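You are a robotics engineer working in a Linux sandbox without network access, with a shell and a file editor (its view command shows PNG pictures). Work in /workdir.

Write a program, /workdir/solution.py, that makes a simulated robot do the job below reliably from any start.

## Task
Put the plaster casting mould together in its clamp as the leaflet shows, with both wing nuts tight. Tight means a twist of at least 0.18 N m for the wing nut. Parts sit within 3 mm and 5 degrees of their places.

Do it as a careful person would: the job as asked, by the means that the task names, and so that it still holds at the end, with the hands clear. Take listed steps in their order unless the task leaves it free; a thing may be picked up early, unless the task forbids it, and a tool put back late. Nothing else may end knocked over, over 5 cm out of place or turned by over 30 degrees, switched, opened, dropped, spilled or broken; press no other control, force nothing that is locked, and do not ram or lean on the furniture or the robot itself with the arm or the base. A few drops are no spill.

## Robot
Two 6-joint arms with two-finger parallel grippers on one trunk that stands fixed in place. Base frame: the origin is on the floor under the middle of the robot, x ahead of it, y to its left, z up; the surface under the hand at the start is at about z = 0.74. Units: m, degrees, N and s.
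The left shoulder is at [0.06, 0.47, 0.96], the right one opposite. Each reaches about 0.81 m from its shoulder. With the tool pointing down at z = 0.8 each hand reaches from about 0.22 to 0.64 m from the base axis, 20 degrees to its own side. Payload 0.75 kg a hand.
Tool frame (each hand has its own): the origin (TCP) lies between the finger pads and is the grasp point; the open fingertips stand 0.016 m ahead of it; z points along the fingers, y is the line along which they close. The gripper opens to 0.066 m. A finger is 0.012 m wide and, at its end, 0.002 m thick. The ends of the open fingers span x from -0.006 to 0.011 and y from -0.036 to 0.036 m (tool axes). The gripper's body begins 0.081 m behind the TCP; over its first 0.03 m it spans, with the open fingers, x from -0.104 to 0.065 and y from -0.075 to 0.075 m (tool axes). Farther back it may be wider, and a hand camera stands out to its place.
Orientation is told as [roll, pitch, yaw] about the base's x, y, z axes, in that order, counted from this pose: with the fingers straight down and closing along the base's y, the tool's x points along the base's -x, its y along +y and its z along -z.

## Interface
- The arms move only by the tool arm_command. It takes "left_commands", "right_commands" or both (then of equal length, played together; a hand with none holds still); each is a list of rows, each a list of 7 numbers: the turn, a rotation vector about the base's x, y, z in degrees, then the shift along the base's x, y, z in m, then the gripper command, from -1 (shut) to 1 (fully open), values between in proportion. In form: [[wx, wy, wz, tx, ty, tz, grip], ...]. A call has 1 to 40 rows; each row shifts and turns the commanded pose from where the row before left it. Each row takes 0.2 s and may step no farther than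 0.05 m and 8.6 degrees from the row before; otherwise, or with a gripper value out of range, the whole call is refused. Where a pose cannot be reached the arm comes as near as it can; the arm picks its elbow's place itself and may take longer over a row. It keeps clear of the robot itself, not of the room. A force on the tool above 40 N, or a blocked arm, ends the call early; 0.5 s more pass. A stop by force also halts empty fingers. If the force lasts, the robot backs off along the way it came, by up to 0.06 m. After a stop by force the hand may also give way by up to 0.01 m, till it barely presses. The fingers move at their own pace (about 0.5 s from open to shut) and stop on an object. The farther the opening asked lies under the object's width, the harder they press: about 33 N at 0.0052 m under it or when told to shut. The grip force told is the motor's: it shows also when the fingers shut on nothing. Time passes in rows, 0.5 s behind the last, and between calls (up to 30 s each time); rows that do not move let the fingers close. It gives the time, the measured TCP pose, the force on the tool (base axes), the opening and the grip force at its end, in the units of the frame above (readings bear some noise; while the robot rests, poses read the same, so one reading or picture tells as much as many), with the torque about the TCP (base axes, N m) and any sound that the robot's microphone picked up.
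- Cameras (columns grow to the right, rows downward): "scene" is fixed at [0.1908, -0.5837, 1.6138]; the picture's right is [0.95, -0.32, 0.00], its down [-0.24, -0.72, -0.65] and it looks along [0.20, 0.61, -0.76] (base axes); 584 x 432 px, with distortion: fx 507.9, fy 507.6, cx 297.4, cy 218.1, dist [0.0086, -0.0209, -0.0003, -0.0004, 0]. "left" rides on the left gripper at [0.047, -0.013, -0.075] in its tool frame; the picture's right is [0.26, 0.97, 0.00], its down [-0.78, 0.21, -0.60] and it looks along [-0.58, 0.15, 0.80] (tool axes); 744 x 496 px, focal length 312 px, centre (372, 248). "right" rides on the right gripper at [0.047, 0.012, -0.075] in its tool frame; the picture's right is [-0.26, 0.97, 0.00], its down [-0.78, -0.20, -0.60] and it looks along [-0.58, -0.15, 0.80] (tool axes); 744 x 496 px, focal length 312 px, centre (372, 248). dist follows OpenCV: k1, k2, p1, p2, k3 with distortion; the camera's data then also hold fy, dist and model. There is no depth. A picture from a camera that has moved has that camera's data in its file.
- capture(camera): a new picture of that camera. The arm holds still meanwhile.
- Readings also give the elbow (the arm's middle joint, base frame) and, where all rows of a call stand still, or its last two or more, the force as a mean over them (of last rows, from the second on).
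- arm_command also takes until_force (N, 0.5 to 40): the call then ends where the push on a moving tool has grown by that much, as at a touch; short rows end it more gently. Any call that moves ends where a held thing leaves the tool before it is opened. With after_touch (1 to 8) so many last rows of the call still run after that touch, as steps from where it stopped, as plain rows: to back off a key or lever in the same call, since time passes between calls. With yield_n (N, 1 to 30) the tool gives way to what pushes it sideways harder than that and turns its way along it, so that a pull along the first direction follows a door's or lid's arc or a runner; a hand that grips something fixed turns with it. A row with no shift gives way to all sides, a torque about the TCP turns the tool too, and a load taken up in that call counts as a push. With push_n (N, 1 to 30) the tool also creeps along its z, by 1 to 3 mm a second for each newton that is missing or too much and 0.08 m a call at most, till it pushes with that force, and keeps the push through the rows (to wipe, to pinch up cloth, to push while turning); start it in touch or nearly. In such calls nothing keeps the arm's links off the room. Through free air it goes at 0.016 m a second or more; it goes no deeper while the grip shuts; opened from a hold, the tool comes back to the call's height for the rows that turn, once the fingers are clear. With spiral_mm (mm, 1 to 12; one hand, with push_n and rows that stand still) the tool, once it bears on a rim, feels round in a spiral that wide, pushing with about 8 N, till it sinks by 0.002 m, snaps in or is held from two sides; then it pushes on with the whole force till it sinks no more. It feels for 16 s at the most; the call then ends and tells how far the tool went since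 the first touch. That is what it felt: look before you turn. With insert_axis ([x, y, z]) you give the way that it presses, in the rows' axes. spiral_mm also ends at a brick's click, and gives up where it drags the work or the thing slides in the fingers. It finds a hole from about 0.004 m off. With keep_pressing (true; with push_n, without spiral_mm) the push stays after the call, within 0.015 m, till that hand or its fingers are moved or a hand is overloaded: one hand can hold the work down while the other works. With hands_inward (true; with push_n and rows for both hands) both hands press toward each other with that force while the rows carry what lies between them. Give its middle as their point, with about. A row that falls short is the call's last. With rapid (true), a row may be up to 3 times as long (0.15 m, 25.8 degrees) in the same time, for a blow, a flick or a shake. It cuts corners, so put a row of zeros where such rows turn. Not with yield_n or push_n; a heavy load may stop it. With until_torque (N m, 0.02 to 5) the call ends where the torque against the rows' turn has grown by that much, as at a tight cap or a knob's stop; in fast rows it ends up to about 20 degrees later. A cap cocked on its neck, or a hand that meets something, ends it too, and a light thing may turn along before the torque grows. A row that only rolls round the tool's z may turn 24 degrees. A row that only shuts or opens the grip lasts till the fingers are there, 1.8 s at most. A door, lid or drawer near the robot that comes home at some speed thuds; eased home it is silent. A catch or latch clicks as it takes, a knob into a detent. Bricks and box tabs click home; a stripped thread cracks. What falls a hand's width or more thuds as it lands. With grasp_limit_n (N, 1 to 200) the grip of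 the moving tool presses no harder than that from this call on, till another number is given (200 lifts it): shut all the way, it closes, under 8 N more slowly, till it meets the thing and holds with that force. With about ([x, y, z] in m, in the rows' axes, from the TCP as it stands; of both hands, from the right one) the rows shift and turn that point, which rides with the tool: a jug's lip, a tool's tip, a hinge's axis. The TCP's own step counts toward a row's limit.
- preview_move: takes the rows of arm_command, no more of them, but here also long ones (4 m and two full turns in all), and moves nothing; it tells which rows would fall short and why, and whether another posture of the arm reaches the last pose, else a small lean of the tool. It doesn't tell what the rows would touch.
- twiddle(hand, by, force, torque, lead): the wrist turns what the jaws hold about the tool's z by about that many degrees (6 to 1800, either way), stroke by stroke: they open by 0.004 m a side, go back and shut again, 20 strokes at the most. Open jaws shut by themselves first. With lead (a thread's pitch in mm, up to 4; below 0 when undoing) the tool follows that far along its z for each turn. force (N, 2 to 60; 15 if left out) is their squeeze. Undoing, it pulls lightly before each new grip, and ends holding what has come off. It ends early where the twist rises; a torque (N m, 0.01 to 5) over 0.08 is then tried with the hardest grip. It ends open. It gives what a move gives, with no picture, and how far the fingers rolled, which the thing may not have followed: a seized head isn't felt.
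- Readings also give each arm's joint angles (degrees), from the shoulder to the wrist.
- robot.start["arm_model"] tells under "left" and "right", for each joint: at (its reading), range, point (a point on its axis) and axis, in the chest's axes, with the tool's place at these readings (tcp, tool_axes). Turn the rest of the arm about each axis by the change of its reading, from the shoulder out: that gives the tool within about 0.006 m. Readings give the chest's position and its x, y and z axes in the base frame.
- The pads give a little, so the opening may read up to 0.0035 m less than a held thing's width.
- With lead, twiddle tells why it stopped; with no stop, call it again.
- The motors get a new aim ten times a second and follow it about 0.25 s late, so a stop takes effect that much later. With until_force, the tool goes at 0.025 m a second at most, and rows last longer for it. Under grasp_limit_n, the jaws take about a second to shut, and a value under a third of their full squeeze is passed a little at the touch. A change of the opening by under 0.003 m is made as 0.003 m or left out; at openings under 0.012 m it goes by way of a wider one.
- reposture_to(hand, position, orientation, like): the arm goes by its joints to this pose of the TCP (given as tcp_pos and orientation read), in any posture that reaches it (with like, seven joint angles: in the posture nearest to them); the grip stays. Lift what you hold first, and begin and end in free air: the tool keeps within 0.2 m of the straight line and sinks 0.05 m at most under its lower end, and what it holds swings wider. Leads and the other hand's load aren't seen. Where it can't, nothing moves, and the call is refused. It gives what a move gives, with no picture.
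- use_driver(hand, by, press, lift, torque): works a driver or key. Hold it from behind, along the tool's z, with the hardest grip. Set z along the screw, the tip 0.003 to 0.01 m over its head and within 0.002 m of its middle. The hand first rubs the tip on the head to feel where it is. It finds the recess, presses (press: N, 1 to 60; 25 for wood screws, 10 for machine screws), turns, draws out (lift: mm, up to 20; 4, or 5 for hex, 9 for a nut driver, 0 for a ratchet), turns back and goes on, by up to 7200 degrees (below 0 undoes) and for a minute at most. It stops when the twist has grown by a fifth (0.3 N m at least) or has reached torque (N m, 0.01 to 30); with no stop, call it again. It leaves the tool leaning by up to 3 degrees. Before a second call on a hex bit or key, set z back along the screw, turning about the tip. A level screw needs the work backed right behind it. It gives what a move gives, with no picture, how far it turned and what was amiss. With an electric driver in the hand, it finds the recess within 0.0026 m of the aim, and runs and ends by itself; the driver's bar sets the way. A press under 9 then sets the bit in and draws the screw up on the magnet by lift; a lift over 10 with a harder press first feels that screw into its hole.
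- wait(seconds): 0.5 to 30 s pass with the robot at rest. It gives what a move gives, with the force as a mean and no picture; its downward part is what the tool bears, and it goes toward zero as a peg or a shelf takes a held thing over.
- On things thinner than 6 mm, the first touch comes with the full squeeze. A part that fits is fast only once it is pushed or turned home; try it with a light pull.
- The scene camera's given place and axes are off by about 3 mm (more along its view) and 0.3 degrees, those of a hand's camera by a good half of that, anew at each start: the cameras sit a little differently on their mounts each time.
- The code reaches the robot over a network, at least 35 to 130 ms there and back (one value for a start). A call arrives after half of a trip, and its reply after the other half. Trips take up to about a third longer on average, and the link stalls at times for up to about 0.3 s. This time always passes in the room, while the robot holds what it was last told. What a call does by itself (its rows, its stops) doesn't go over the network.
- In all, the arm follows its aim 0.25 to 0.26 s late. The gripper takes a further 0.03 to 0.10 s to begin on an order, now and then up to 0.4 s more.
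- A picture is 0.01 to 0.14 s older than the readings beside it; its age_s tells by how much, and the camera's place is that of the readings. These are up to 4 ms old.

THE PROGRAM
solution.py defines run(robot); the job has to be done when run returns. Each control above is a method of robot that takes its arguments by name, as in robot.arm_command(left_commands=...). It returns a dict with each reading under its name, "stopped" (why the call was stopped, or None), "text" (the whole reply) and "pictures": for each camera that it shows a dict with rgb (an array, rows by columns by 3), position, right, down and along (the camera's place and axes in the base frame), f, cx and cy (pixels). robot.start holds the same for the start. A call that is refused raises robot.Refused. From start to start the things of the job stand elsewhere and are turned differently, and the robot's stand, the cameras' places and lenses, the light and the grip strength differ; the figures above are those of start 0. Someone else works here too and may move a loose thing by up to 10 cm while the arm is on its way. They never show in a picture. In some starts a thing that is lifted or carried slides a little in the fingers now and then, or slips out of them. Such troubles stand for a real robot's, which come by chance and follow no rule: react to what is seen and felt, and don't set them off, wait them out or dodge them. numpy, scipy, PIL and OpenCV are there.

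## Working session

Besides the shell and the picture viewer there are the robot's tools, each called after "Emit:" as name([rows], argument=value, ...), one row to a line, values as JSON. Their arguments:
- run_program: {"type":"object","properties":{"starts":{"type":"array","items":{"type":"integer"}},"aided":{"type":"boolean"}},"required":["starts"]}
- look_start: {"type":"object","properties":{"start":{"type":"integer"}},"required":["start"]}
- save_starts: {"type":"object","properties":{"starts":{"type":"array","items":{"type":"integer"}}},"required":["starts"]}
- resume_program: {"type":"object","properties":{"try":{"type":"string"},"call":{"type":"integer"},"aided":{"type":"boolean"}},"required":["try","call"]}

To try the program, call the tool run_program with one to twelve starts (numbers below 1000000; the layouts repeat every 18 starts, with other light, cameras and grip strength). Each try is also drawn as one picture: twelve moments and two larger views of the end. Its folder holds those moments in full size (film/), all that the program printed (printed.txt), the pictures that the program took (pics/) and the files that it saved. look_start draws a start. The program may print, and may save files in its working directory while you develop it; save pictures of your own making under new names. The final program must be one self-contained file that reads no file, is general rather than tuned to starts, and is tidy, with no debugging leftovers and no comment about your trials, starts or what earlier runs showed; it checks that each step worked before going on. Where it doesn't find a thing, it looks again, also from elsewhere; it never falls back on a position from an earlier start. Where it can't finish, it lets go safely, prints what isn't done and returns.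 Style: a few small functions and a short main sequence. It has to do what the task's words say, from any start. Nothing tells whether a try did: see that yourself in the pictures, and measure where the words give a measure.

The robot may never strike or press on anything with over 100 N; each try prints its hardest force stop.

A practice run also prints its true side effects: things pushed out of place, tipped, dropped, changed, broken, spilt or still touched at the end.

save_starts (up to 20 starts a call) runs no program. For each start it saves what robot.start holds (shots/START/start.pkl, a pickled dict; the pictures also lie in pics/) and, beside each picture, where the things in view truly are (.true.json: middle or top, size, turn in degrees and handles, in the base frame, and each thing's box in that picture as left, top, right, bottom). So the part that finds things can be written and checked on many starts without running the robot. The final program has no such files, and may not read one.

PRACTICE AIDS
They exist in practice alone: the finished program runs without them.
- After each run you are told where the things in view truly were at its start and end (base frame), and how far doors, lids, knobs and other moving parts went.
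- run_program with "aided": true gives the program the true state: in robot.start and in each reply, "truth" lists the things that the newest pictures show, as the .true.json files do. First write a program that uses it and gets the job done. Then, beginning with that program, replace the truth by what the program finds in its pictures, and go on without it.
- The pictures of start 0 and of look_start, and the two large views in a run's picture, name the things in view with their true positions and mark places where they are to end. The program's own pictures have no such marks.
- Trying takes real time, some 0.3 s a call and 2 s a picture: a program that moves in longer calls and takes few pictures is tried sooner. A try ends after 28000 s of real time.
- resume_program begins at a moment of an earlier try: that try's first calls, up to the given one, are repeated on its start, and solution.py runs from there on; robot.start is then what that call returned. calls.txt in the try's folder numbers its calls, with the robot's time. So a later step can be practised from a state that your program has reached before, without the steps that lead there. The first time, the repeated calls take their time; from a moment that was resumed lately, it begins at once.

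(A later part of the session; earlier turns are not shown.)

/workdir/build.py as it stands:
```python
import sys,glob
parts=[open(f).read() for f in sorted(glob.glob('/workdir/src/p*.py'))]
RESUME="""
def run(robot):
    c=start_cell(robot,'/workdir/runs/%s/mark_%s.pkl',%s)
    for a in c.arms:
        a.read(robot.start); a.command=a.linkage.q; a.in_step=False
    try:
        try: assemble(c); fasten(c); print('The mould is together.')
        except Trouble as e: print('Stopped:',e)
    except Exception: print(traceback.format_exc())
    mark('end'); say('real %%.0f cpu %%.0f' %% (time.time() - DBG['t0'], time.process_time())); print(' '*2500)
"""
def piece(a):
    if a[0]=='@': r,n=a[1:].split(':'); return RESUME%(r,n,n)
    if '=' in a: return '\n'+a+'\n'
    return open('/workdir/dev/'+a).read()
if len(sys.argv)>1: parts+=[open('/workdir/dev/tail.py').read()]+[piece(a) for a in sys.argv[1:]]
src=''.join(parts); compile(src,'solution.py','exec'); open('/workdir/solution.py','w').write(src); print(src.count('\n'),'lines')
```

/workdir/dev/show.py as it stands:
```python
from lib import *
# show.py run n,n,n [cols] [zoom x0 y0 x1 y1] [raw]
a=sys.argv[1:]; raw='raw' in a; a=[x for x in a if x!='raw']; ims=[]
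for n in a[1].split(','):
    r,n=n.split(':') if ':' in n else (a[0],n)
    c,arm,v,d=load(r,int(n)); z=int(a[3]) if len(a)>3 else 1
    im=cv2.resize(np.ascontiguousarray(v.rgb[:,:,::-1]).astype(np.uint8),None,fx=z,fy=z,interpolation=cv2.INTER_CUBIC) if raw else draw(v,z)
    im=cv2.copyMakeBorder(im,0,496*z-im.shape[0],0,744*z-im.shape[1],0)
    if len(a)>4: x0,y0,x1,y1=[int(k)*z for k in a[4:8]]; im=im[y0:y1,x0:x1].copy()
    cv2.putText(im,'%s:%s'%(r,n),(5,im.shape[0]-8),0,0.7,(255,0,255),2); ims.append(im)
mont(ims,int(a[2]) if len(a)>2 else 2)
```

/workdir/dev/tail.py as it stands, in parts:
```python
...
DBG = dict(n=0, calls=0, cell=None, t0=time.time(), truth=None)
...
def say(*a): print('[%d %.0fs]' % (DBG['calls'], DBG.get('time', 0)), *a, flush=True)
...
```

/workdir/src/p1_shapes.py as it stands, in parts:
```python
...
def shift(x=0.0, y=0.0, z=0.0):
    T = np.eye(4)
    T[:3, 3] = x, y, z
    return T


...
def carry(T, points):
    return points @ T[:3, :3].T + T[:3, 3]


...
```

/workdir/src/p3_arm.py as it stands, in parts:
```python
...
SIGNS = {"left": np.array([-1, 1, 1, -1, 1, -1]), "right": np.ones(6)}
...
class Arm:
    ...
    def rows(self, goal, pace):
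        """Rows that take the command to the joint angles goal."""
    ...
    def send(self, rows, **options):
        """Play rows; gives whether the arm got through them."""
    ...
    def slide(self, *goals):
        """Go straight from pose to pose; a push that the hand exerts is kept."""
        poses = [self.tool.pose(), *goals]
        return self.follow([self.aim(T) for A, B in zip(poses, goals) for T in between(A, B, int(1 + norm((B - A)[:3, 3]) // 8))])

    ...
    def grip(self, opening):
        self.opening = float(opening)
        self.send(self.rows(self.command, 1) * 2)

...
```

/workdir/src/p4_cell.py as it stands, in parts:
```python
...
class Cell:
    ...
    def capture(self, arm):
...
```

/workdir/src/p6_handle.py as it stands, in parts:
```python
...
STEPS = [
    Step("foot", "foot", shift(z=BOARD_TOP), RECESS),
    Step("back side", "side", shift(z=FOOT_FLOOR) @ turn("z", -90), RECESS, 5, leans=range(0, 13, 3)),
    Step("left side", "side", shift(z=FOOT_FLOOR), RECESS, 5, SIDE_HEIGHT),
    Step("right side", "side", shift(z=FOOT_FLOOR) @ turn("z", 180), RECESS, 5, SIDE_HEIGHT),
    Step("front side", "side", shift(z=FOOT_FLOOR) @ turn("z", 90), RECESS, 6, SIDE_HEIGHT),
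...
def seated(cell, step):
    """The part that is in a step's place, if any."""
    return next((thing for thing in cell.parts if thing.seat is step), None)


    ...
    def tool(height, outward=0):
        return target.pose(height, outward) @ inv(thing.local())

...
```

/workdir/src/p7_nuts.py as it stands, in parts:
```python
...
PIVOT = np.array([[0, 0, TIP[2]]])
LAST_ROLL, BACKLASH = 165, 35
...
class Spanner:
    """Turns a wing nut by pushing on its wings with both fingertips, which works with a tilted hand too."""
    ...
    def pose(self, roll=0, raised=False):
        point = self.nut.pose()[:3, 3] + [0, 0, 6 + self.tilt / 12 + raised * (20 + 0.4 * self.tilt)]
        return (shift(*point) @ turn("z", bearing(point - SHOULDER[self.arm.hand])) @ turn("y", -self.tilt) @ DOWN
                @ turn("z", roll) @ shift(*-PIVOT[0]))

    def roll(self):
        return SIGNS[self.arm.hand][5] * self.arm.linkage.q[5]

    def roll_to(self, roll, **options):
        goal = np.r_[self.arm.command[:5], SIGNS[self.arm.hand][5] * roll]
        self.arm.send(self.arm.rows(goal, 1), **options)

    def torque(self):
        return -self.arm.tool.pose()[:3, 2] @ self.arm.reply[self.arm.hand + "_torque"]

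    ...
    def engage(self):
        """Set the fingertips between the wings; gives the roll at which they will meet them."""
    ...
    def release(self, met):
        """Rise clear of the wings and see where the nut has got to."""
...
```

```bash
cd /workdir/dev; cat lg.sh; bash lg.sh 66.115 240 335 | cut -c1-200
```

```text
#!/bin/bash
# lg.sh RUN.START from to [exclude regex]
d=$(printf '/workdir/runs/%03d_start%s' ${1%.*} ${1#*.})
awk -F'[][ ]' -v a=$2 -v b=$3 '/^\[/{n=$2} n>=a && n<=b' $d/printed.txt | sed 's/sc \(0...\)[0-9]*/sc \1/; s/  */ /g; s/jump.*//; s/\[ /[/g; s/ le[0-9][0-9]*//; s/^\[\([0-9]*\) [0-9]*s\]/\1/' | cut -c1-170 | grep -vE "${4:-MARK}"
240 look 70 right cl84 fo95 co91 si? si92 si94 
240 held w 15.9 sc 0.91 [24.1 -35.1 67.9 -1.5 20.7 1.5] off [0.6 -0.6 1.1] rot [0.8 0.6 0.3] err [0.2 -5. 1.1]
243 look 71 left cl88 fo84 ba88 si? si100 si88 
244 look 72 right cl91 fo95 co91 si? si80 si94 
244 PLACED side off [0.2 0.2 0. 0. -0. -0.2] score 0.80 
244 PLAN side at [526.1 -55.5 35. ] left t-40 s0 l0 w16 cost 4.2 seat margin 5 0.3s
249 look 73 left cl73 fo88 si? si43 si97 
251 settle 2 calls miss [-0.1 -0.3 0. ] max 0.4 q [54. 57. 50. -27. 42. 48.]
252 look 74 left cl59 fo84 si? si67 si97 
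253 settle 1 calls miss [0.7 -0.2 1.8] max 1.0 q [53. 63. 43. -26. 43. 46.]
256 look 75 left cl50 fo91 si? si72 si32 
256 held w 17.4 sc 0.87 [43. 39.8 52. 60.3 8.4 163.3] err [-1.4 -3.4 0.2]
256 PICK side left t-40 s0 l0 w16 w 17.4 in hand [0.4 -1.7 -2. -7.1 0.5 -3.5] score 0.87
256 PLACE side right side [0. 0. 14. 0. 0. 180.] cost 0.0
257 STOPPED stopped in row 5 (left hand): the held thing left the tool; the commanded pose is now the measured one
Trying again, since the side has slipped out of the hand.
260 look 76 scene cl78 fo96 co81 ba94 si76 si92 si97 si? nu60 nu52 27.8s
263 look 77 right cl85 fo91 ba81 si100 si98 si80 si100 nu94 
263 RESCUE side at [286. 82. 15.] back r 449 dir 13
266 look 78 right cl98 fo90 co99 si87 nu89 nu94 
268 settle 2 calls miss [-0.5 -0.6 -1.3] max 1.1 q [55. 53. 58. 22. 65. 3.]
269 look 79 right cl98 co99 si93 nu88 
271 settle 2 calls miss [-0.8 0.2 0.1] max 0.9 q [55. 56. 57. 22. 63. 2.]
275 ROLL right cost 0.2 opening 58 tool z [-22. 24. -95.]
278 look 80 scene cl81 fo98 co81 ba95 si100 si94 si97 si90 nu61 nu?43 33.2s
278 RESCUED True side at [810. -234. 35.] up r 786 dir 206
278 NO PLAN
278 RESCUE side at [476. -14. 20.] ridge r 618 dir 201
278 shoving now inf 1s
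282 look 81 left cl83 fo75 si69 si92 nu85 nu? 
283 settle 1 calls miss [-0.7 -2.2 -0.6] max 2.3 q [43. 58. 49. 1. 64. 3.]
284 look 82 left cl93 fo51 si70 si98 nu77 nu? 
286 settle 2 calls miss [-1. 1.2 1.1] max 1.6 q [44. 62. 45. 2. 64. 3.]
289 SHOVE left cost 0.3 [497. 40. 9.] -> [463. 2. 9.] tilt 11
291 look 83 scene cl78 fo97 co81 ba93 si100 si94 si97 si96 nu65 nu?55 34.1s
291 RESCUED True side at [321. 46. 35.] up r 498 dir 195
291 PLAN side at [321.3 46.2 35. ] left t35 s0 l0 w16 cost 5.5 seat margin 5 2.2s
295 look 84 left si88 nu?62 
297 settle 2 calls miss [-1.3 1.2 -1.1] max 1.9 q [41. 37. 88. 42. 64. 69.]
298 look 85 left si88 nu?71 
301 settle 3 calls miss [1.2 0.3 2.1] max 1.5 q [42. 39. 89. 44. 62. 68.]
304 look 86 left si84 nu85 
304 held w 17.8 sc 0.83 [-31. -40. 55.7 5.5 -34.3 -4.9] off [-264.8 -18.2 -8. ] rot [0.3 -4.6 -126.8] err [-1.5 -1.7 -1. ]
304 PICK side left t35 s0 l0 w16 w 17.8 in hand [-0.9 2.4 -2. 6.6 0.7 -3. ] score 0.84
304 PLACE side right side [0. 0. 14. 0. 0. 180.] cost 0.0
310 look 87 left cl74 fo29 si96 si100 si59 
311 look 88 right cl75 fo93 co95 si72 si92 si92 nu91 
311 held w 17.8 sc 0.92 [-31.8 -40.1 54. 5.7 -35.4 -4.9] off [-3.1 -18.2 80.7] rot [0.9 1.3 -0.4] err [0.7 -4.2 -0.3]
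312 settle 1 calls miss [-1.1 -2.8 6.2] max 3.9 q [44. 51. 43. -21. 59. -131.]
314 look 89 left cl75 fo21 si77 si85 si56 
315 look 90 right cl71 fo89 co95 si65 si78 nu97 
315 held w 17.8 sc 0.77 [-32. -40.2 54.1 5.6 -35.8 -4.6] off [-2.1 -15.4 30.7] rot [-0.6 -0.4 -0.1] err [0.4 -3.8 0.7]
317 settle 2 calls miss [-0.3 -0. 2.1] max 0.8 q [43. 51. 56. -26. 45. -124.]
318 look 91 left cl75 fo23 si86 si90 si57 
319 look 92 right cl70 fo87 co91 si88 si77 nu91 
319 held w 17.8 sc 0.77 [-32.2 -39.9 54.3 5.3 -35.9 -4.7] off [-1.5 -6.4 12.5] rot [-0.4 -0.1 -0.1] err [0.2 -4.4 0.5]
322 settle 3 calls miss [-0.4 -1.1 1.1] max 1.4 q [43. 52. 55. -25. 46. -125.]
324 look 93 left cl77 fo29 si81 si60 si58 
325 look 94 right cl73 fo96 co95 si87 si83 nu95 
325 held w 17.8 sc 0.85 [-33.9 -38.3 53.8 3.8 -37.8 -5. ] off [-2.7 -6.2 6.3] rot [-2.2 0.9 -0.6] err [-0.4 -4.3 0.3]
327 look 95 left cl71 fo27 si78 si75 si53 
328 look 96 right cl69 fo92 co98 si62 si100 si82 nu94 
328 held w 17.8 sc 0.82 [-34.5 -37.3 54.5 3.1 -37.6 -5.3] off [-0.1 -0.5 1.4] rot [-0.7 -0.1 0. ] err [0.4 -5.3 0.4]
331 look 97 left cl88 fo41 si96 si84 si99 nu?15 
332 look 98 right cl70 fo96 co98 si83 si96 nu94 
332 PLACED side off [0.1 -0.3 -0. 0. 0. 0. ] score 0.96 
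332 NO PLAN
332 RESCUE side at [811. -235. 35.] up r 787 dir 206
332 shoving now inf 2s
332 RESCUED False side at [811. -235. 35.] up r 787 dir 206
Stopped: the side is out of reach. Not done: front side, collar, bar, left wing nut, right wing nut, tightening.
335 real 2074 cpu 396
 
```

```bash
cd /workdir/dev; python show.py 66.115 76,77,80,83 2; cat ../src/p2_vision.py
```

```text
# ---------------------------------------------------------------- what is known, and how well

STATES = 120
FIRM = np.zeros(6)


def tipped(T):
    return T[2, 2] < 0.5


def flat(spread, angle):
    return np.array([spread, spread, 0, 0, 0, angle])


def loose(spread, angle):
    return np.repeat([spread, angle], 3)


class Belief:
    """One Gaussian over the errors of all frames."""

    def __init__(self):
        self.mean, self.cov, self.used = np.zeros(STATES), np.zeros((STATES, STATES)), 0

    def claim(self):
        self.used += 6
        return slice(self.used - 6, self.used)

    def restart(self, i, doubt):
        self.mean[i] = self.cov[i] = self.cov[:, i] = 0
        self.cov[i, i] = np.diag(np.square(doubt))


class Frame:
    """An uncertain pose, relative to a parent frame or to the table."""

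    def __init__(self, belief):
        self.belief, self.i, self.anchor, self.parent = belief, belief.claim(), None, None

    def put(self, pose, doubt, parent=None):
        self.anchor, self.parent = pose, parent
        self.belief.restart(self.i, doubt)
        return self

    def drift(self, doubt, about=np.eye(4)):
        root = adjoint(about) * doubt
        self.belief.cov[self.i, self.i] += root @ root.T

    def rattle(self, play, kept=0.85):
        """Forget a share of what was learnt about a frame that has only so much play."""
        self.belief.mean[self.i] *= kept
        self.belief.cov[self.i] *= kept
        self.belief.cov[:, self.i] *= kept
        self.drift(play * np.sqrt(1 - kept ** 2))

    def local(self):
        return self.anchor @ twist(self.belief.mean[self.i])

    def pose(self):
        return self.parent.pose() @ self.local() if self.parent else self.local()

    def sway(self):
        """The frame's twist for a change of each state."""
        sway = self.parent.sway() if self.parent else np.zeros((6, STATES))
        sway[:, self.i] += adjoint(self.pose())
        return sway


class Thing(Frame):
    def __init__(self, belief, kind):
        super().__init__(belief)
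        self.kind, self.shape = kind, SHAPES.get(kind)
        self.lost, self.fell, self.score, self.seat, self.origin = True, False, None, None, None
        self.failures, self.regrasps = Counter(), 0

    def middle(self):
        return carry(self.pose(), self.shape.centre)

    def nudge(self, spread, angle, perched=False):
        """It may have slid and turned. A tipped nut may lie askew, and so may a part that is perched on another."""
        T = self.pose()
        rise, slope = (9, 10) if perched else (0.1 * angle, angle) if self.kind == "nut" and tipped(T) else (0, 0)
        self.drift(np.array([spread, spread, rise, slope, slope, angle]), inv(T) @ shift(*self.middle()))
        return self

    def lay(self, T, *doubt):
        return self.put(T, FIRM).nudge(*doubt)

    def lose(self):
        """It has fallen: it is somewhere below, and may have tipped over."""
        self.lay(shift(*(self.middle() - self.shape.centre)[:2]), 20, 20)
        self.lost, self.fell, self.score, self.seat = True, True, None, None


# ---------------------------------------------------------------- pictures

def ramp(x, middle, width):
    return np.clip((x - middle) / width + 0.5, 0, 1)


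def classify(rgb):
    """For each pixel, how much it looks like each material; the table sets the white balance."""
    log = np.log(cv2.GaussianBlur(rgb, (0, 0), 0.6) + 8)
    red, blue, light = log[..., 0] - log[..., 1], log[..., 2] - log[..., 1], log[..., 1]
    table = (red + blue < -0.14) & (red < -0.04) & (light > 3.9)
    usual = [np.median(c[table]) for c in (red, blue, light)] if table.mean() > 0.01 else (-0.14, -0.12, 5.0)
    red, blue, light = red - usual[0], blue - usual[1], light - usual[2]
    lit, green = ramp(light, -0.95, 0.4), 1 - ramp(red, 0.07, 0.07)
    wood = ramp(red - blue, 0.26, 0.16) * ramp(red, 0.12, 0.08)
    teak = np.maximum(ramp(red + 0.35 * blue, 0.33, 0.1), ramp(-light, 0.75, 0.3) * ramp(red - blue, 0.55, 0.2))
    grey = (1 - wood) * (1 - green)
    steel = (1 - wood) * np.maximum((1 - green) * ramp(light, -0.3, 0.3), ramp(light, 0.3, 0.2))
    shade = 1 - ramp(light, -0.3, 0.3)
    return np.dstack([green * lit, grey * ramp(light, -0.5, 0.4), wood * (1 - teak) * lit,
                      wood * teak * ramp(light, -1.6, 0.4), steel, shade, (1 - lit) * (1 - wood),
                      np.full_like(lit, 0.5)]).astype(np.float32)


def camera_pose(picture):
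    u, _, v = np.linalg.svd(np.array([picture["right"], picture["down"], picture["along"]]).T)
    T = shift(*(1000 * np.array(picture["position"]) - [0, 0, TABLE_HEIGHT]))
    T[:3, :3] = u @ v
    return T


def sample(image, pixels):
    pixels = pixels.astype(np.float32)
    return cv2.remap(image, pixels[..., 0], pixels[..., 1], cv2.INTER_LINEAR, borderMode=cv2.BORDER_REPLICATE)


def cast(bodies, origin, rays):
    """What each ray meets first: its distance, normal, material and body."""
    n = len(rays)
    depth = -origin[2] / np.minimum(rays[:, 2], -0.05)
    normal, who = np.tile([0.0, 0.0, 1.0], (n, 1)), np.full(n, -1)
    stuff = np.where(np.abs(origin[0] + rays[:, 0] * depth - 600) < 380, TABLE, ROOM)
    for k, (shape, T) in enumerate(bodies):
        start, local = carry(inv(T), origin), rays @ T[:3, :3]
        near = np.flatnonzero(norm(np.cross(shape.centre - start, local), axis=1) < shape.radius)
        for block in (b for b in shape.blocks if len(near) and b.stuff is not None):
            enter, leave, facing, _ = block.span(start, local[near])
            hit = (0 < enter) & (enter < np.minimum(leave, depth[near]))
            i, enter, leave, facing = near[hit], enter[hit], leave[hit], facing[hit]
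            spans = [hole.span(start, local[i], 0.02) for hole in block.holes]
            for into, out, _, wall in spans + spans[-2::-1]:
                through = (into <= enter) & (enter < out)
                enter[through], facing[through] = out[through], -wall[through]
            hit = enter < np.minimum(leave, depth[i])
            i = i[hit]
            depth[i], normal[i], stuff[i], who[i] = enter[hit], facing[hit] @ T[:3, :3].T, block.stuff, k
    stuff[(stuff == SHADE) & (normal[:, 2] > 0.7)] = STEEL
    return depth, normal, stuff, who


class View:
    """A picture with its camera and the things that may show in it."""

    def __init__(self, picture, camera, things):
        self.camera, self.things, self.leads = camera, things, []
        self.rgb = picture["rgb"].astype(np.float32)
        self.stuff = stuff = classify(self.rgb)
        self.blurred = lru_cache(5)(lambda blur: cv2.GaussianBlur(stuff, (0, 0), blur / 2.5))
        self.size = np.array(self.rgb.shape[1::-1])
        self.focal = np.array([picture["f"], picture.get("fy", picture["f"])])
        self.centre, self.dist = np.array([picture["cx"], picture["cy"]]), picture.get("dist", np.zeros(5))

    def known(self):
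        return [thing for thing in self.things if thing.anchor is not None]

    def bodies(self):
        return [(thing.shape, thing.pose()) for thing in self.known()]

    def project(self, points):
        local = carry(inv(self.camera.pose()), points)
        xy = local[..., :2] / np.maximum(local[..., 2:], 1)
        r2 = np.minimum((xy * xy).sum(-1, keepdims=True), 1.5)
        return self.centre + self.focal * xy * (1 + self.dist[0] * r2 + self.dist[1] * r2 * r2)

    def rays(self, pixels):
        return unit(np.c_[(pixels - self.centre) / self.focal, np.ones(len(pixels))]) @ self.camera.pose()[:3, :3].T

    def contains(self, pixels):
        return ((pixels > 3) & (pixels < self.size - 4)).all(-1)

    def at(self, pixels):
        x, y = np.moveaxis(np.clip(pixels.round().astype(int), 0, self.size - 1), -1, 0)
        return y, x


class Outline:
    """The edges of a thing that a view should show, with the materials on either side."""

    def __init__(self, view, thing, most=400):
        T, eye = thing.pose(), view.camera.pose()[:3, 3]
        edges = thing.shape.edges
        local = edges[:, :3] - carry(inv(T), eye)
        edges = edges[(edges[:, 6:9] * local).sum(1) * (edges[:, 9:] * local).sum(1) <= 0]
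        edges = edges[view.contains(view.project(carry(T, edges[:, :3])))]
        stride = 1 + len(edges) // (3 * most)
        edges = edges[::stride]
        points, along = carry(T, edges[:, :3]), edges[:, 3:6] @ T[:3, :3].T
        distance, rays = norm(points - eye, axis=1), unit(points - eye)
        across, pixel = unit(np.cross(along, rays)), 1 / view.focal[0]
        beside = unit(rays + np.stack([-across, across]) * pixel)
        met = cast(view.bodies(), eye, beside.reshape(-1, 3))
        depth, normal, stuff, who = (m.reshape(2, len(points), *m.shape[1:]) for m in met)
        off = ((eye + beside * depth[..., None] - points) * normal).sum(-1)
        slack, curved = 2 + 6 * pixel * distance, edges[:, 6:].any(1)
        on = (np.abs(off) < 0.1 + (0.3 + 3 * curved) * pixel * distance) & (np.abs(depth - distance) < slack * (1 + 2 * curved))
        crease = on.all(0) & (((normal[1] - normal[0]) * across).sum(1) < 0)
        step = ((normal[0] * normal[1]).sum(1) < 0.85) | (np.abs(depth[0] - depth[1]) > 2 + slack)
        shows = ((on & (who == view.known().index(thing))).any(0) & (on | (depth > distance)).all(0)
                 & ((stuff[0] != stuff[1]) | (step & ~crease & (stuff[0] != BLACK))))
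        self.view, self.thing, self.points, self.sides = view, thing, points[shows], stuff[:, shows]
        self.lengths = stride * thing.shape.step * norm(np.cross(along, rays), axis=1)[shows]
        self.rise = (normal[1, :, 2] - normal[0, :, 2])[shows]
        self.pixels = view.project(self.points)
        self.motion = np.stack([view.project(self.points + e / 100) - self.pixels for e in np.eye(3)], -1) * 100
        tangent, outward = (np.einsum("nij,nj->ni", self.motion, v[shows]) for v in (along, across))
        self.normals = unit(outward - unit(tangent) * (unit(tangent) * outward).sum(1, keepdims=True))
        self.contour = (self.sides[0] != self.sides[1]) & (self.sides != ROOM).all(0)

    def jacobian(self):
        return self.motion @ lever(self.points) @ (self.thing.sway() - self.view.camera.sway())

    def match(self, reach):
        """How far along its normal each edge really lies, and how sure that is."""
        if not len(self.points):
            return np.zeros(0), np.zeros(0)
        t = np.arange(-2 * int(2.5 * reach + 4), 2 * int(2.5 * reach + 4) + 1) / 2
        line = self.pixels[:, None] + self.normals[:, None] * t[:, None]
        tangent = (self.normals[:, ::-1] * [1, -1])[:, None]
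        colour = sum(sample(self.view.rgb, line + s * tangent) for s in (-1.2, 0, 1.2)) / 3
        change = np.roll(colour, -2, 1) - np.roll(colour, 2, 1)
        strength, stuff, k = norm(change, axis=2) / 1.73, sample(self.view.stuff, line), np.arange(len(line))
        sure = strength ** 2 / (strength ** 2 + 64) * (strength + 30) / (strength + 60)
        for side, roll in zip(self.sides, (4, -4)):
            black = stuff[..., BLACK] * ~np.isin(side, (BLACK, SHADE))[:, None]
            sure *= np.roll((0.05 + stuff[k, :, side]) * (1 - 0.9 * black), roll, 1)
        shaded = (self.sides[0] == self.sides[1]) & (np.abs(self.rise) > 0.5) & (self.thing.kind != "side")
        shaded_wrongly = shaded[:, None] & (change.sum(2) * self.rise[:, None] < 0)
        peak = (strength >= np.roll(strength, 1, 1)) & (strength > np.roll(strength, -1, 1)) & (np.abs(t) < t[-1] - 2)
        sure *= peak * np.where(shaded_wrongly, 0.1, 1)
        j = (sure * np.exp(-0.5 * (t / reach) ** 2)).argmax(1).clip(1, len(t) - 2)
        a, b, c = (strength[k, j + d] for d in (-1, 0, 1))
        return t[j] + np.clip(0.25 * (a - c) / np.minimum(a - 2 * b + c, -1e-6), -0.5, 0.5), sure[k, j]

    def contrast(self, moves, blur):
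        """For each trial move of the pixels, how well the contour parts the right materials."""
        stuff = self.view.blurred(blur)
        (a, b), normals = self.sides[:, self.contour], self.normals[self.contour]
        pixels = (self.pixels + moves)[:, self.contour]
        before, behind = self.view.at(pixels - blur * normals), self.view.at(pixels + blur * normals)
        right, wrong = (stuff[(*before, i)] * stuff[(*behind, j)] for i, j in ((a, b), (b, a)))
        return (right - wrong).sum(1) / (len(a) + 10)


def lock_on(view, thing, cov):
    """Move the states, within the doubt cov, till the thing's contour lies on its picture."""
    random, belief = np.random.default_rng(0), thing.belief
    values, vectors = np.linalg.eigh(cov)
    root = vectors * np.sqrt(np.maximum(values, 0))
    for _ in range(8):
        outline = Outline(view, thing, 100)
        if outline.contour.sum() < 10:
            return
        jacobian = outline.jacobian()
        spread = np.sqrt(np.square(np.einsum("ni,nij->nj", outline.normals, jacobian) @ root).sum(1).mean())
        if spread < 1.5:
            return
        trials = random.normal(size=(1000, STATES)) @ root.T
        moves = (trials @ jacobian.reshape(-1, STATES).T).reshape(len(trials), -1, 2)
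        best = np.argsort(-outline.contrast(moves, int(np.clip(spread / 2, 1, 12))))[:10]
        belief.mean += trials[best].mean(0)
        root = root * 0.55


def refine(view, thing, mean, cov, reaches=(4, 3, 2, 1.5, 1.2)):
    """Fit the states to the thing's edges and to what was believed before; gives the doubt that is left."""
    for reach in reaches:
        outline = Outline(view, thing)
        offset, sure = outline.match(reach)
        weight = sure * (sure > 0.1) / (1 + (offset / (0.6 * reach)) ** 2) ** 2
        weight *= 4 / max(1, weight.sum() / 50)
        slope = np.einsum("ni,nij->nj", outline.normals, outline.jacobian())
        left = np.linalg.solve(np.eye(STATES) + cov @ slope.T @ (slope * weight[:, None]), cov)
        thing.belief.mean = mean + left @ slope.T @ (weight * (offset + slope @ (thing.belief.mean - mean)))
    return (left + left.T) / 2


def mismatch(view, thing, outline):
    """The share of a thing's picture that shows bare table, or plaster where the table should show through a hole."""
    T, eye = thing.pose(), view.camera.pose()[:3, 3]
    pixels = np.random.default_rng(0).uniform(outline.pixels.min(0), outline.pixels.max(0), (800, 2))
    rays, seen = view.rays(pixels), view.stuff[view.at(pixels)]
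    _, _, expected, who = cast(view.bodies(), eye, rays)
    enter, leave, _, _ = thing.shape.blocks[0].span(carry(inv(T), eye), rays @ T[:3, :3])
    inside = (who == view.known().index(thing)) & (expected != SHADE) & (expected != STEEL)
    return (seen[inside, TABLE].sum() + seen[(enter < leave) & (expected == TABLE), PLASTER].sum()) / (inside.sum() + 20)


def borne_out(view, thing):
    """A thing's outline, how well the picture shows each of its edges, and which of them no hand hides."""
    outline = Outline(view, thing)
    dark = np.array([view.stuff[(*view.at(outline.pixels + s * outline.normals), BLACK)] > 0.5 for s in (-3, 3)])
    offset, sure = outline.match(1.5)
    tolerance = 1 + 0.5 * view.focal[0] / norm(thing.middle() - view.camera.pose()[:3, 3])
    return outline, ramp(sure, 0.15, 0.2) * (np.abs(offset) < tolerance), ~dark.all(0) & ~(dark & (outline.sides == TABLE)).any(0)


def agreement(view, thing, share=0.25, inner=False):
    """From 0 to 1, how well the picture bears out a thing's contour or its inner edges; None if too little shows."""
    outline, shown, clear = borne_out(view, thing)
    for counts in [clear & (outline.contour != inner)] + [clear] * (thing.parent is not None):
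        if counts.sum() >= 15 and outline.lengths[counts].sum() >= share * 4 * thing.shape.radius:
            return shown[counts].mean() * np.clip(1.12 - 3 * mismatch(view, thing, outline), 0, 1)
    return None


def evidence(view, thing):
    """The length of a thing's edges that a picture shows, less what speaks against them; it ranks rival poses."""
    outline, shown, clear = borne_out(view, thing)
    if not clear.any():
        return 0
    return outline.lengths[clear] @ (shown[clear] - 0.35) - 10 * thing.shape.radius * mismatch(view, thing, outline)


TRUSTED = 0.5


def fit(view, thing):
    """Move the states so that a thing fits its picture; gives the doubt that would be left."""
    mean, cov = thing.belief.mean.copy(), thing.belief.cov
    lock_on(view, thing, cov)
    return refine(view, thing, mean, cov)


def measure(view, thing):
    """Learn from a thing's edges, unless they disagree with the picture; gives the agreement."""
    belief = thing.belief
    if agreement(view, thing, share=0.1) is None:
        return None
    mean = belief.mean.copy()
    left = fit(view, thing)
    score = agreement(view, thing)
    if (score or 0) >= TRUSTED:
        belief.cov = left
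    else:
        belief.mean = mean
    return score


def measure_from(views, thing, poses, doubt, about=np.eye(4)):
    """Fit a thing afresh from several poses in its parent's frame; gives whether a clearly better fit was found and kept."""
    belief = thing.belief
    mean, cov, now = belief.mean, belief.cov, sum(evidence(view, thing) for view in views)
    fits = [(now + 0.1 * abs(now) + 0.15 * thing.shape.radius, thing.anchor, mean, cov)]
    for T in poses:
        belief.mean, belief.cov = mean.copy(), cov.copy()
        thing.put(T, FIRM, thing.parent).drift(doubt, about)
        for view in views:
            belief.cov = fit(view, thing)
        fits.append((sum(evidence(view, thing) for view in views), thing.anchor, belief.mean, belief.cov))
    _, thing.anchor, belief.mean, belief.cov = max(fits, key=lambda f: f[0])
    thing.score = max(agreement(view, thing) or 0 for view in views)
    return belief.mean is not mean


WORK_AREA = np.array([(220, -700), (820, 750)])
SYMMETRY = {"clamp": 180, "leaflet": 360, "foot": 90, "side": 360, "collar": 90, "bar": 180, "nut": 180}
NEEDED = {"clamp": 0.55, "leaflet": 0.55, "foot": 0.75, "side": 0.75, "collar": 0.62, "bar": 0.75, "nut": 0.75}
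INNER_SLACK = {"foot": 0.15, "collar": 0.45}  # Only their inner edges tell these two apart.
FALLEN = {"side": [shift(z=44.8) @ turn("x", -90), shift(z=-15.5) @ turn("x", 95.1),
                   turn("y", 45) @ turn("x", 90), turn("y", -45) @ turn("x", 90)],
          "nut": [shift(z=11.8) @ turn("y", 120), shift(z=9.4) @ turn("y", 100.7)]}
Lead = namedtuple("Lead", "score kind place")


def unexplained(view, shape, height, perched):
    """Spots at a height where a shape's material shows and no known thing does, with their areas."""
    eye, stuff = view.camera.pose()[:3, 3], shape.blocks[0].stuff
    shows = view.stuff[..., stuff] > 0.5
    if shape is SHAPES["nut"] and not perched:
        _, blobs, stats, _ = cv2.connectedComponentsWithStats(shows.astype(np.uint8))
        shows &= stats[blobs, cv2.CC_STAT_AREA] < (50 * view.focal[0] / eye[2]) ** 2
    pixels = 2 * np.argwhere(shows[::2, ::2])[:, ::-1]
    rays = view.rays(pixels)
    distance = (height - eye[2]) / np.minimum(rays[:, 2], -0.01)
    spots, areas = eye[:2] + rays[:, :2] * distance[:, None], (2 * distance / view.focal[0]) ** 2
    keep = np.flatnonzero(((spots > WORK_AREA[0]) & (spots < WORK_AREA[1])).all(1))
    _, _, expected, who = cast(view.bodies(), eye, rays[keep])
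    keep = keep[(who < 0) | perched & (expected != stuff) & (expected != BLACK)]
    return spots[keep], areas[keep]


def support(view, shape, T):
    """How far a shape at T is from the nearest thing that could bear it."""
    return min(clearance(shape, T, t.shape, t.pose()) for t in view.known() if t.kind not in ("fingers", "leaflet"))


def guesses(view, thing, rest, perched):
    """Likely poses of a thing that rests in a certain way, the best first."""
    shape, eye, centre = thing.shape, view.camera.pose()[:3, 3], carry(rest, thing.shape.centre)
    cell = np.clip(1.2 * shape.radius, 40, 100)
    spots, areas = unexplained(view, shape, centre[2], perched)
    cells, index = np.unique(spots // cell, axis=0, return_inverse=True)
    middles = (cells[np.bincount(index.ravel(), areas, len(cells)) > 0.04 * cell ** 2] + 0.5) * cell
    middles = [m for m in middles if not perched or support(view, shape, shift(*m - centre[:2]) @ rest) < 25]
    steps = np.linspace(-0.6 * cell, 0.6 * cell, 25)
    grid = np.array([(x, y, 0) for x in steps for y in steps])
    yaws = range(0, 360 if tipped(rest) else SYMMETRY[thing.kind], 10)
    yaws = range(-18, 19, 3) if thing.kind in ("clamp", "leaflet") else yaws
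    found = []
    for middle, yaw in product(middles, yaws):
        blur = int(np.clip(0.06 * cell * view.focal[0] / norm(np.r_[middle, 0] - eye), 1, 12))
        T = shift(*middle) @ turn("z", yaw) @ shift(*-centre[:2]) @ rest
        outline = Outline(view, thing.put(T, FIRM), 60)
        scores = outline.contrast(np.einsum("nij,gj->gni", outline.motion, grid), blur)
        found.append((scores.max(), shift(*grid[scores.argmax()]) @ T))
    thing.anchor, kept = None, []
    for score, T in sorted(found, key=lambda f: -f[0]):
        if score > 0.2 and sum(norm(carry(T, shape.centre) - carry(K, shape.centre)) < cell / 3 for K in kept) < 3:
            kept.append(T)
    return kept[:12 if perched else 24]


def try_pose(view, thing, T, perched):
    """Fit a thing alone, from a guess; gives how well it agrees, and its pose. Its edges have to pin it down."""
    belief = thing.belief
    for _ in range(1 + perched):
        T = thing.lay(T, 0.1 * thing.shape.radius, 6, perched).pose()
        own = np.zeros((STATES, STATES))
        own[thing.i, thing.i] = belief.cov[thing.i, thing.i]
        mean = belief.mean.copy()
        lock_on(view, thing, own if perched else own / 4)
        left = refine(view, thing, mean, own, (3, 2, 1.2))
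        pinned = np.trace(np.linalg.pinv(own[thing.i, thing.i], 1e-8) @ left[thing.i, thing.i]) < 0.7
        score, T = pinned * (agreement(view, thing, share=0.5) or 0), thing.pose()
    if thing.kind in INNER_SLACK:
        score = min(score, (agreement(view, thing, inner=True) or 0) + INNER_SLACK[thing.kind])
    thing.anchor = None
    return score, T


def possible(view, shape, T, perched):
    """Whether a shape can be at T: within the work area, in no other thing, and if it is perched, on one."""
    centre = carry(T, shape.centre)
    if perched and (support(view, shape, T) > 6 or carry(T, shape.points)[:, 2].min() < -6):
        return False
    return (shape is SHAPES["leaflet"] or centre[0] < WORK_AREA[1, 0]) and all(
        clearance(shape, T, other, at) > -3 - 4 * perched and norm(centre - carry(at, other.centre)) > 10 + 8 * (other is shape)
        for other, at in view.bodies())


def ledges(view):
    """The heights at which a fallen part may be perched: low on the clamp or on another part, or on top of the mould."""
    tops = {round(carry(t.pose(), t.shape.points)[:, 2].max()) for t in view.known() if t.seat and t.kind != "nut"}
    return [12] + [top for top in sorted(tops) if top > max(tops) - 20 and top + 1 not in tops]


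def search(view, things):
    """Find lost things of one kind, and note near misses as leads. Those that stay lost keep the place where they were.

    A fallen part may have tipped over or be perched; only a close look can confirm that.
    """
    if not things:
        return
    first, before = things[0], [(t, None if t.anchor is None else t.pose()) for t in things]
    fell, eye = any(thing.fell for thing in things), view.camera.pose()[:3, 3]
    for thing in things:
        thing.put(None, FIRM)
    for perched in [False] + [True] * bool(fell and view.camera.parent):
        rests = [shift(z=z) @ rest for z in (ledges(view) if perched else [0]) * bool(before)
                 for rest in [np.eye(4)] + FALLEN.get(first.kind, []) * fell]
        spare = before[0][0] if before else first
        fits = [try_pose(view, spare, T, perched) for rest in rests for T in guesses(view, spare, rest, perched)]
        for score, T in sorted(fits, key=lambda f: -f[0]):
            if before and possible(view, first.shape, T, perched):
                place = carry(T, first.shape.centre)
                if score <= NEEDED[first.kind] or (tipped(T) or perched) and norm(place - eye) > 400:
                    view.leads.append(Lead(score, first.kind, place))
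                    continue
                before.sort(key=lambda b: 150 if b[1] is None else norm((b[1] - T)[:3, 3]))
                thing = before.pop(0)[0].lay(T, 20, 4, perched)
                thing.lost = thing.fell = False
                thing.score = score if first.kind == "leaflet" else measure(view, thing)
    for thing, T in before:
        if T is not None:
            thing.lay(T, 6, 4)
```

View /tmp/a.png

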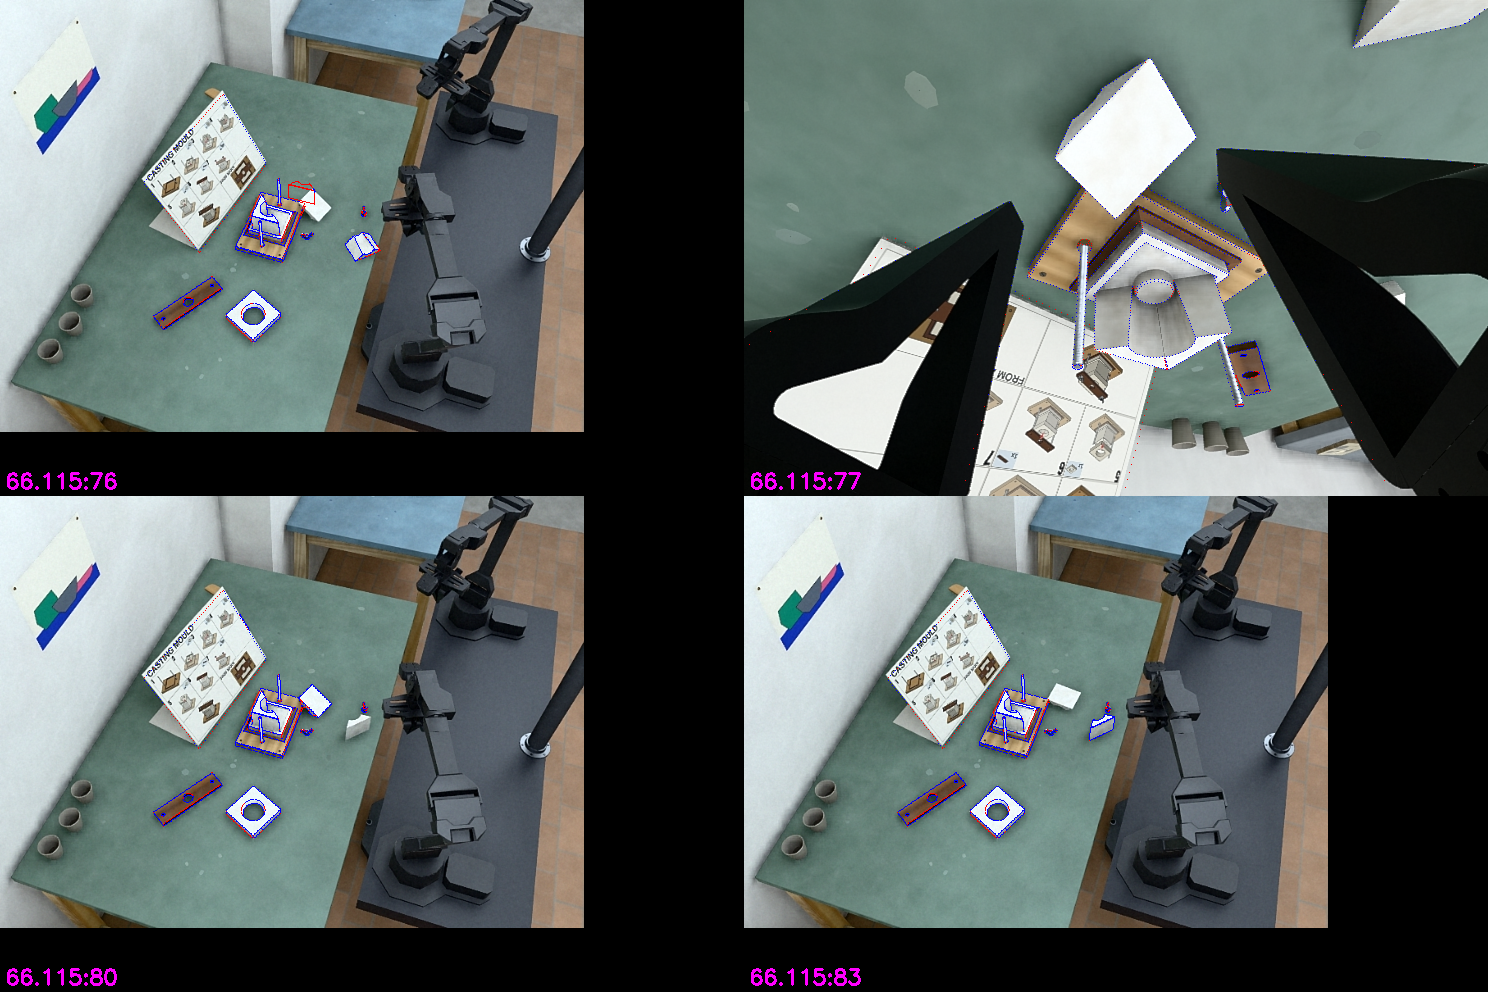

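```bash
cd /workdir; cat > dev/e32.py <<'EOF'

TOT = dict(l=1984, r=1844); LAST = {}
def totals(c, arm):
    c.robot.capture(camera=arm.hand); bar = [x for x in DBG['truth'] if 'bar' in x['name']]
    for x in DBG['truth']:
        if 'nut' in x['name']:
            s = 'l' if x['centre'][1] > c.clamp.pose()[1, 3] / 1000 else 'r'
            if s in LAST: TOT[s] += (LAST[s] - x['yaw'] + 90) % 360 - 90
            LAST[s] = x['yaw']
    return 'L %d R %d tilt %s' % (TOT['l'], TOT['r'], [x['tilt'] for x in bar])
def go(c, nut, target, limit=0.9, step=5, back=False):
    s = Spanner(c, nut); a = s.arm; k = nut.seat.name[0]; totals(c, a); sign = -1 if back else 1
    for stroke_ in range(6):
        met = s.engage(); s.roll_to(met - 12 if not back else met - 2 * BACKLASH + 12)
        a.slide(shift(z=-4) @ a.tool.pose()); a.grip(0); P0 = carry(a.tool.pose(), PIVOT[0]); r0 = roll = s.roll()
        say('GRIP', k, 'w %.1f T %.2f' % (a.width, s.torque()), totals(c, a)); done = False
        while -170 < roll < 155:
            roll += sign * (step if sign * (target - TOT[k]) < 50 else 20)
            a.send(a.rows(np.r_[a.command[:5], SIGNS[a.hand][5] * roll], 1)); walk = carry(a.tool.pose(), PIVOT[0]) - P0
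            say('CURVE %s roll %.0f T %.2f w %.1f walk %s' % (k, s.roll(), s.torque(), a.width, walk), totals(c, a))
            done = abs(s.torque()) > limit or sign * (TOT[k] - target) >= 0
            if done or a.width < 12 or a.reply['stopped'] or walk[2] > 3.5: break
        a.send(a.rows(np.r_[a.command[:5], a.linkage.q[5]], 1)); a.grip(24); s.release(r0)
        if done: return
def fasten(c):
    left, right = (seated(c, step) for step in STEPS[-2:])
    for target in (2130, 2175, 2200, 2230, 2260):
        go(c, right, target); go(c, left, target)
    go(c, right, TOT['r'] - 30, back=True, limit=1.2); go(c, left, TOT['l'] - 30, back=True, limit=1.2)
    return True
EOF
python build.py e32.py @062_start108:638
```

```text
2021 lines
```

Emit:
resume_program(try="062_start108", call=638, aided=true)

```text
start 108: the program ran to its end; ended at 1663 s after 462 calls; force stops 0; side effects: none; picture: runs/067_start108/film.png
truly, at the start (base frame, m): mould foot middle [0.335, 0.266, 0.754], turned 130.0 degrees; mould side middle [0.44, -0.287, 0.775], turned 176.0 degrees; mould side middle [0.316, -0.048, 0.775], turned -31.0 degrees; mould side middle [0.613, 0.074, 0.775], turned 25.0 degrees; mould side middle [0.619, -0.157, 0.775], turned -78.0 degrees; pouring collar middle [0.369, 0.451, 0.751], turned 80.0 degrees; clamp bar middle [0.518, 0.3, 0.746], turned 78.0 degrees; wing nut middle [0.555, -0.334, 0.75], turned -33.0 degrees; wing nut middle [0.357, -0.148, 0.75], turned 101.0 degrees
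truly, at the end (base frame, m): mould foot middle [0.485, 0.0, 0.772], turned 0.0 degrees; mould side middle [0.516, 0.001, 0.807], turned 90.0 degrees; mould side middle [0.485, 0.031, 0.807], turned -180.0 degrees; mould side middle [0.486, -0.029, 0.807], turned 1.0 degrees; mould side middle [0.455, 0.001, 0.807], turned -89.0 degrees; pouring collar middle [0.486, 0.0, 0.847], turned -90.0 degrees; clamp bar middle [0.485, -0.001, 0.864], turned 90.0 degrees; wing nut middle [0.485, 0.085, 0.88], turned 148.0 degrees; leaflet middle [0.806, -0.007, 0.873], turned -97.0 degrees
```

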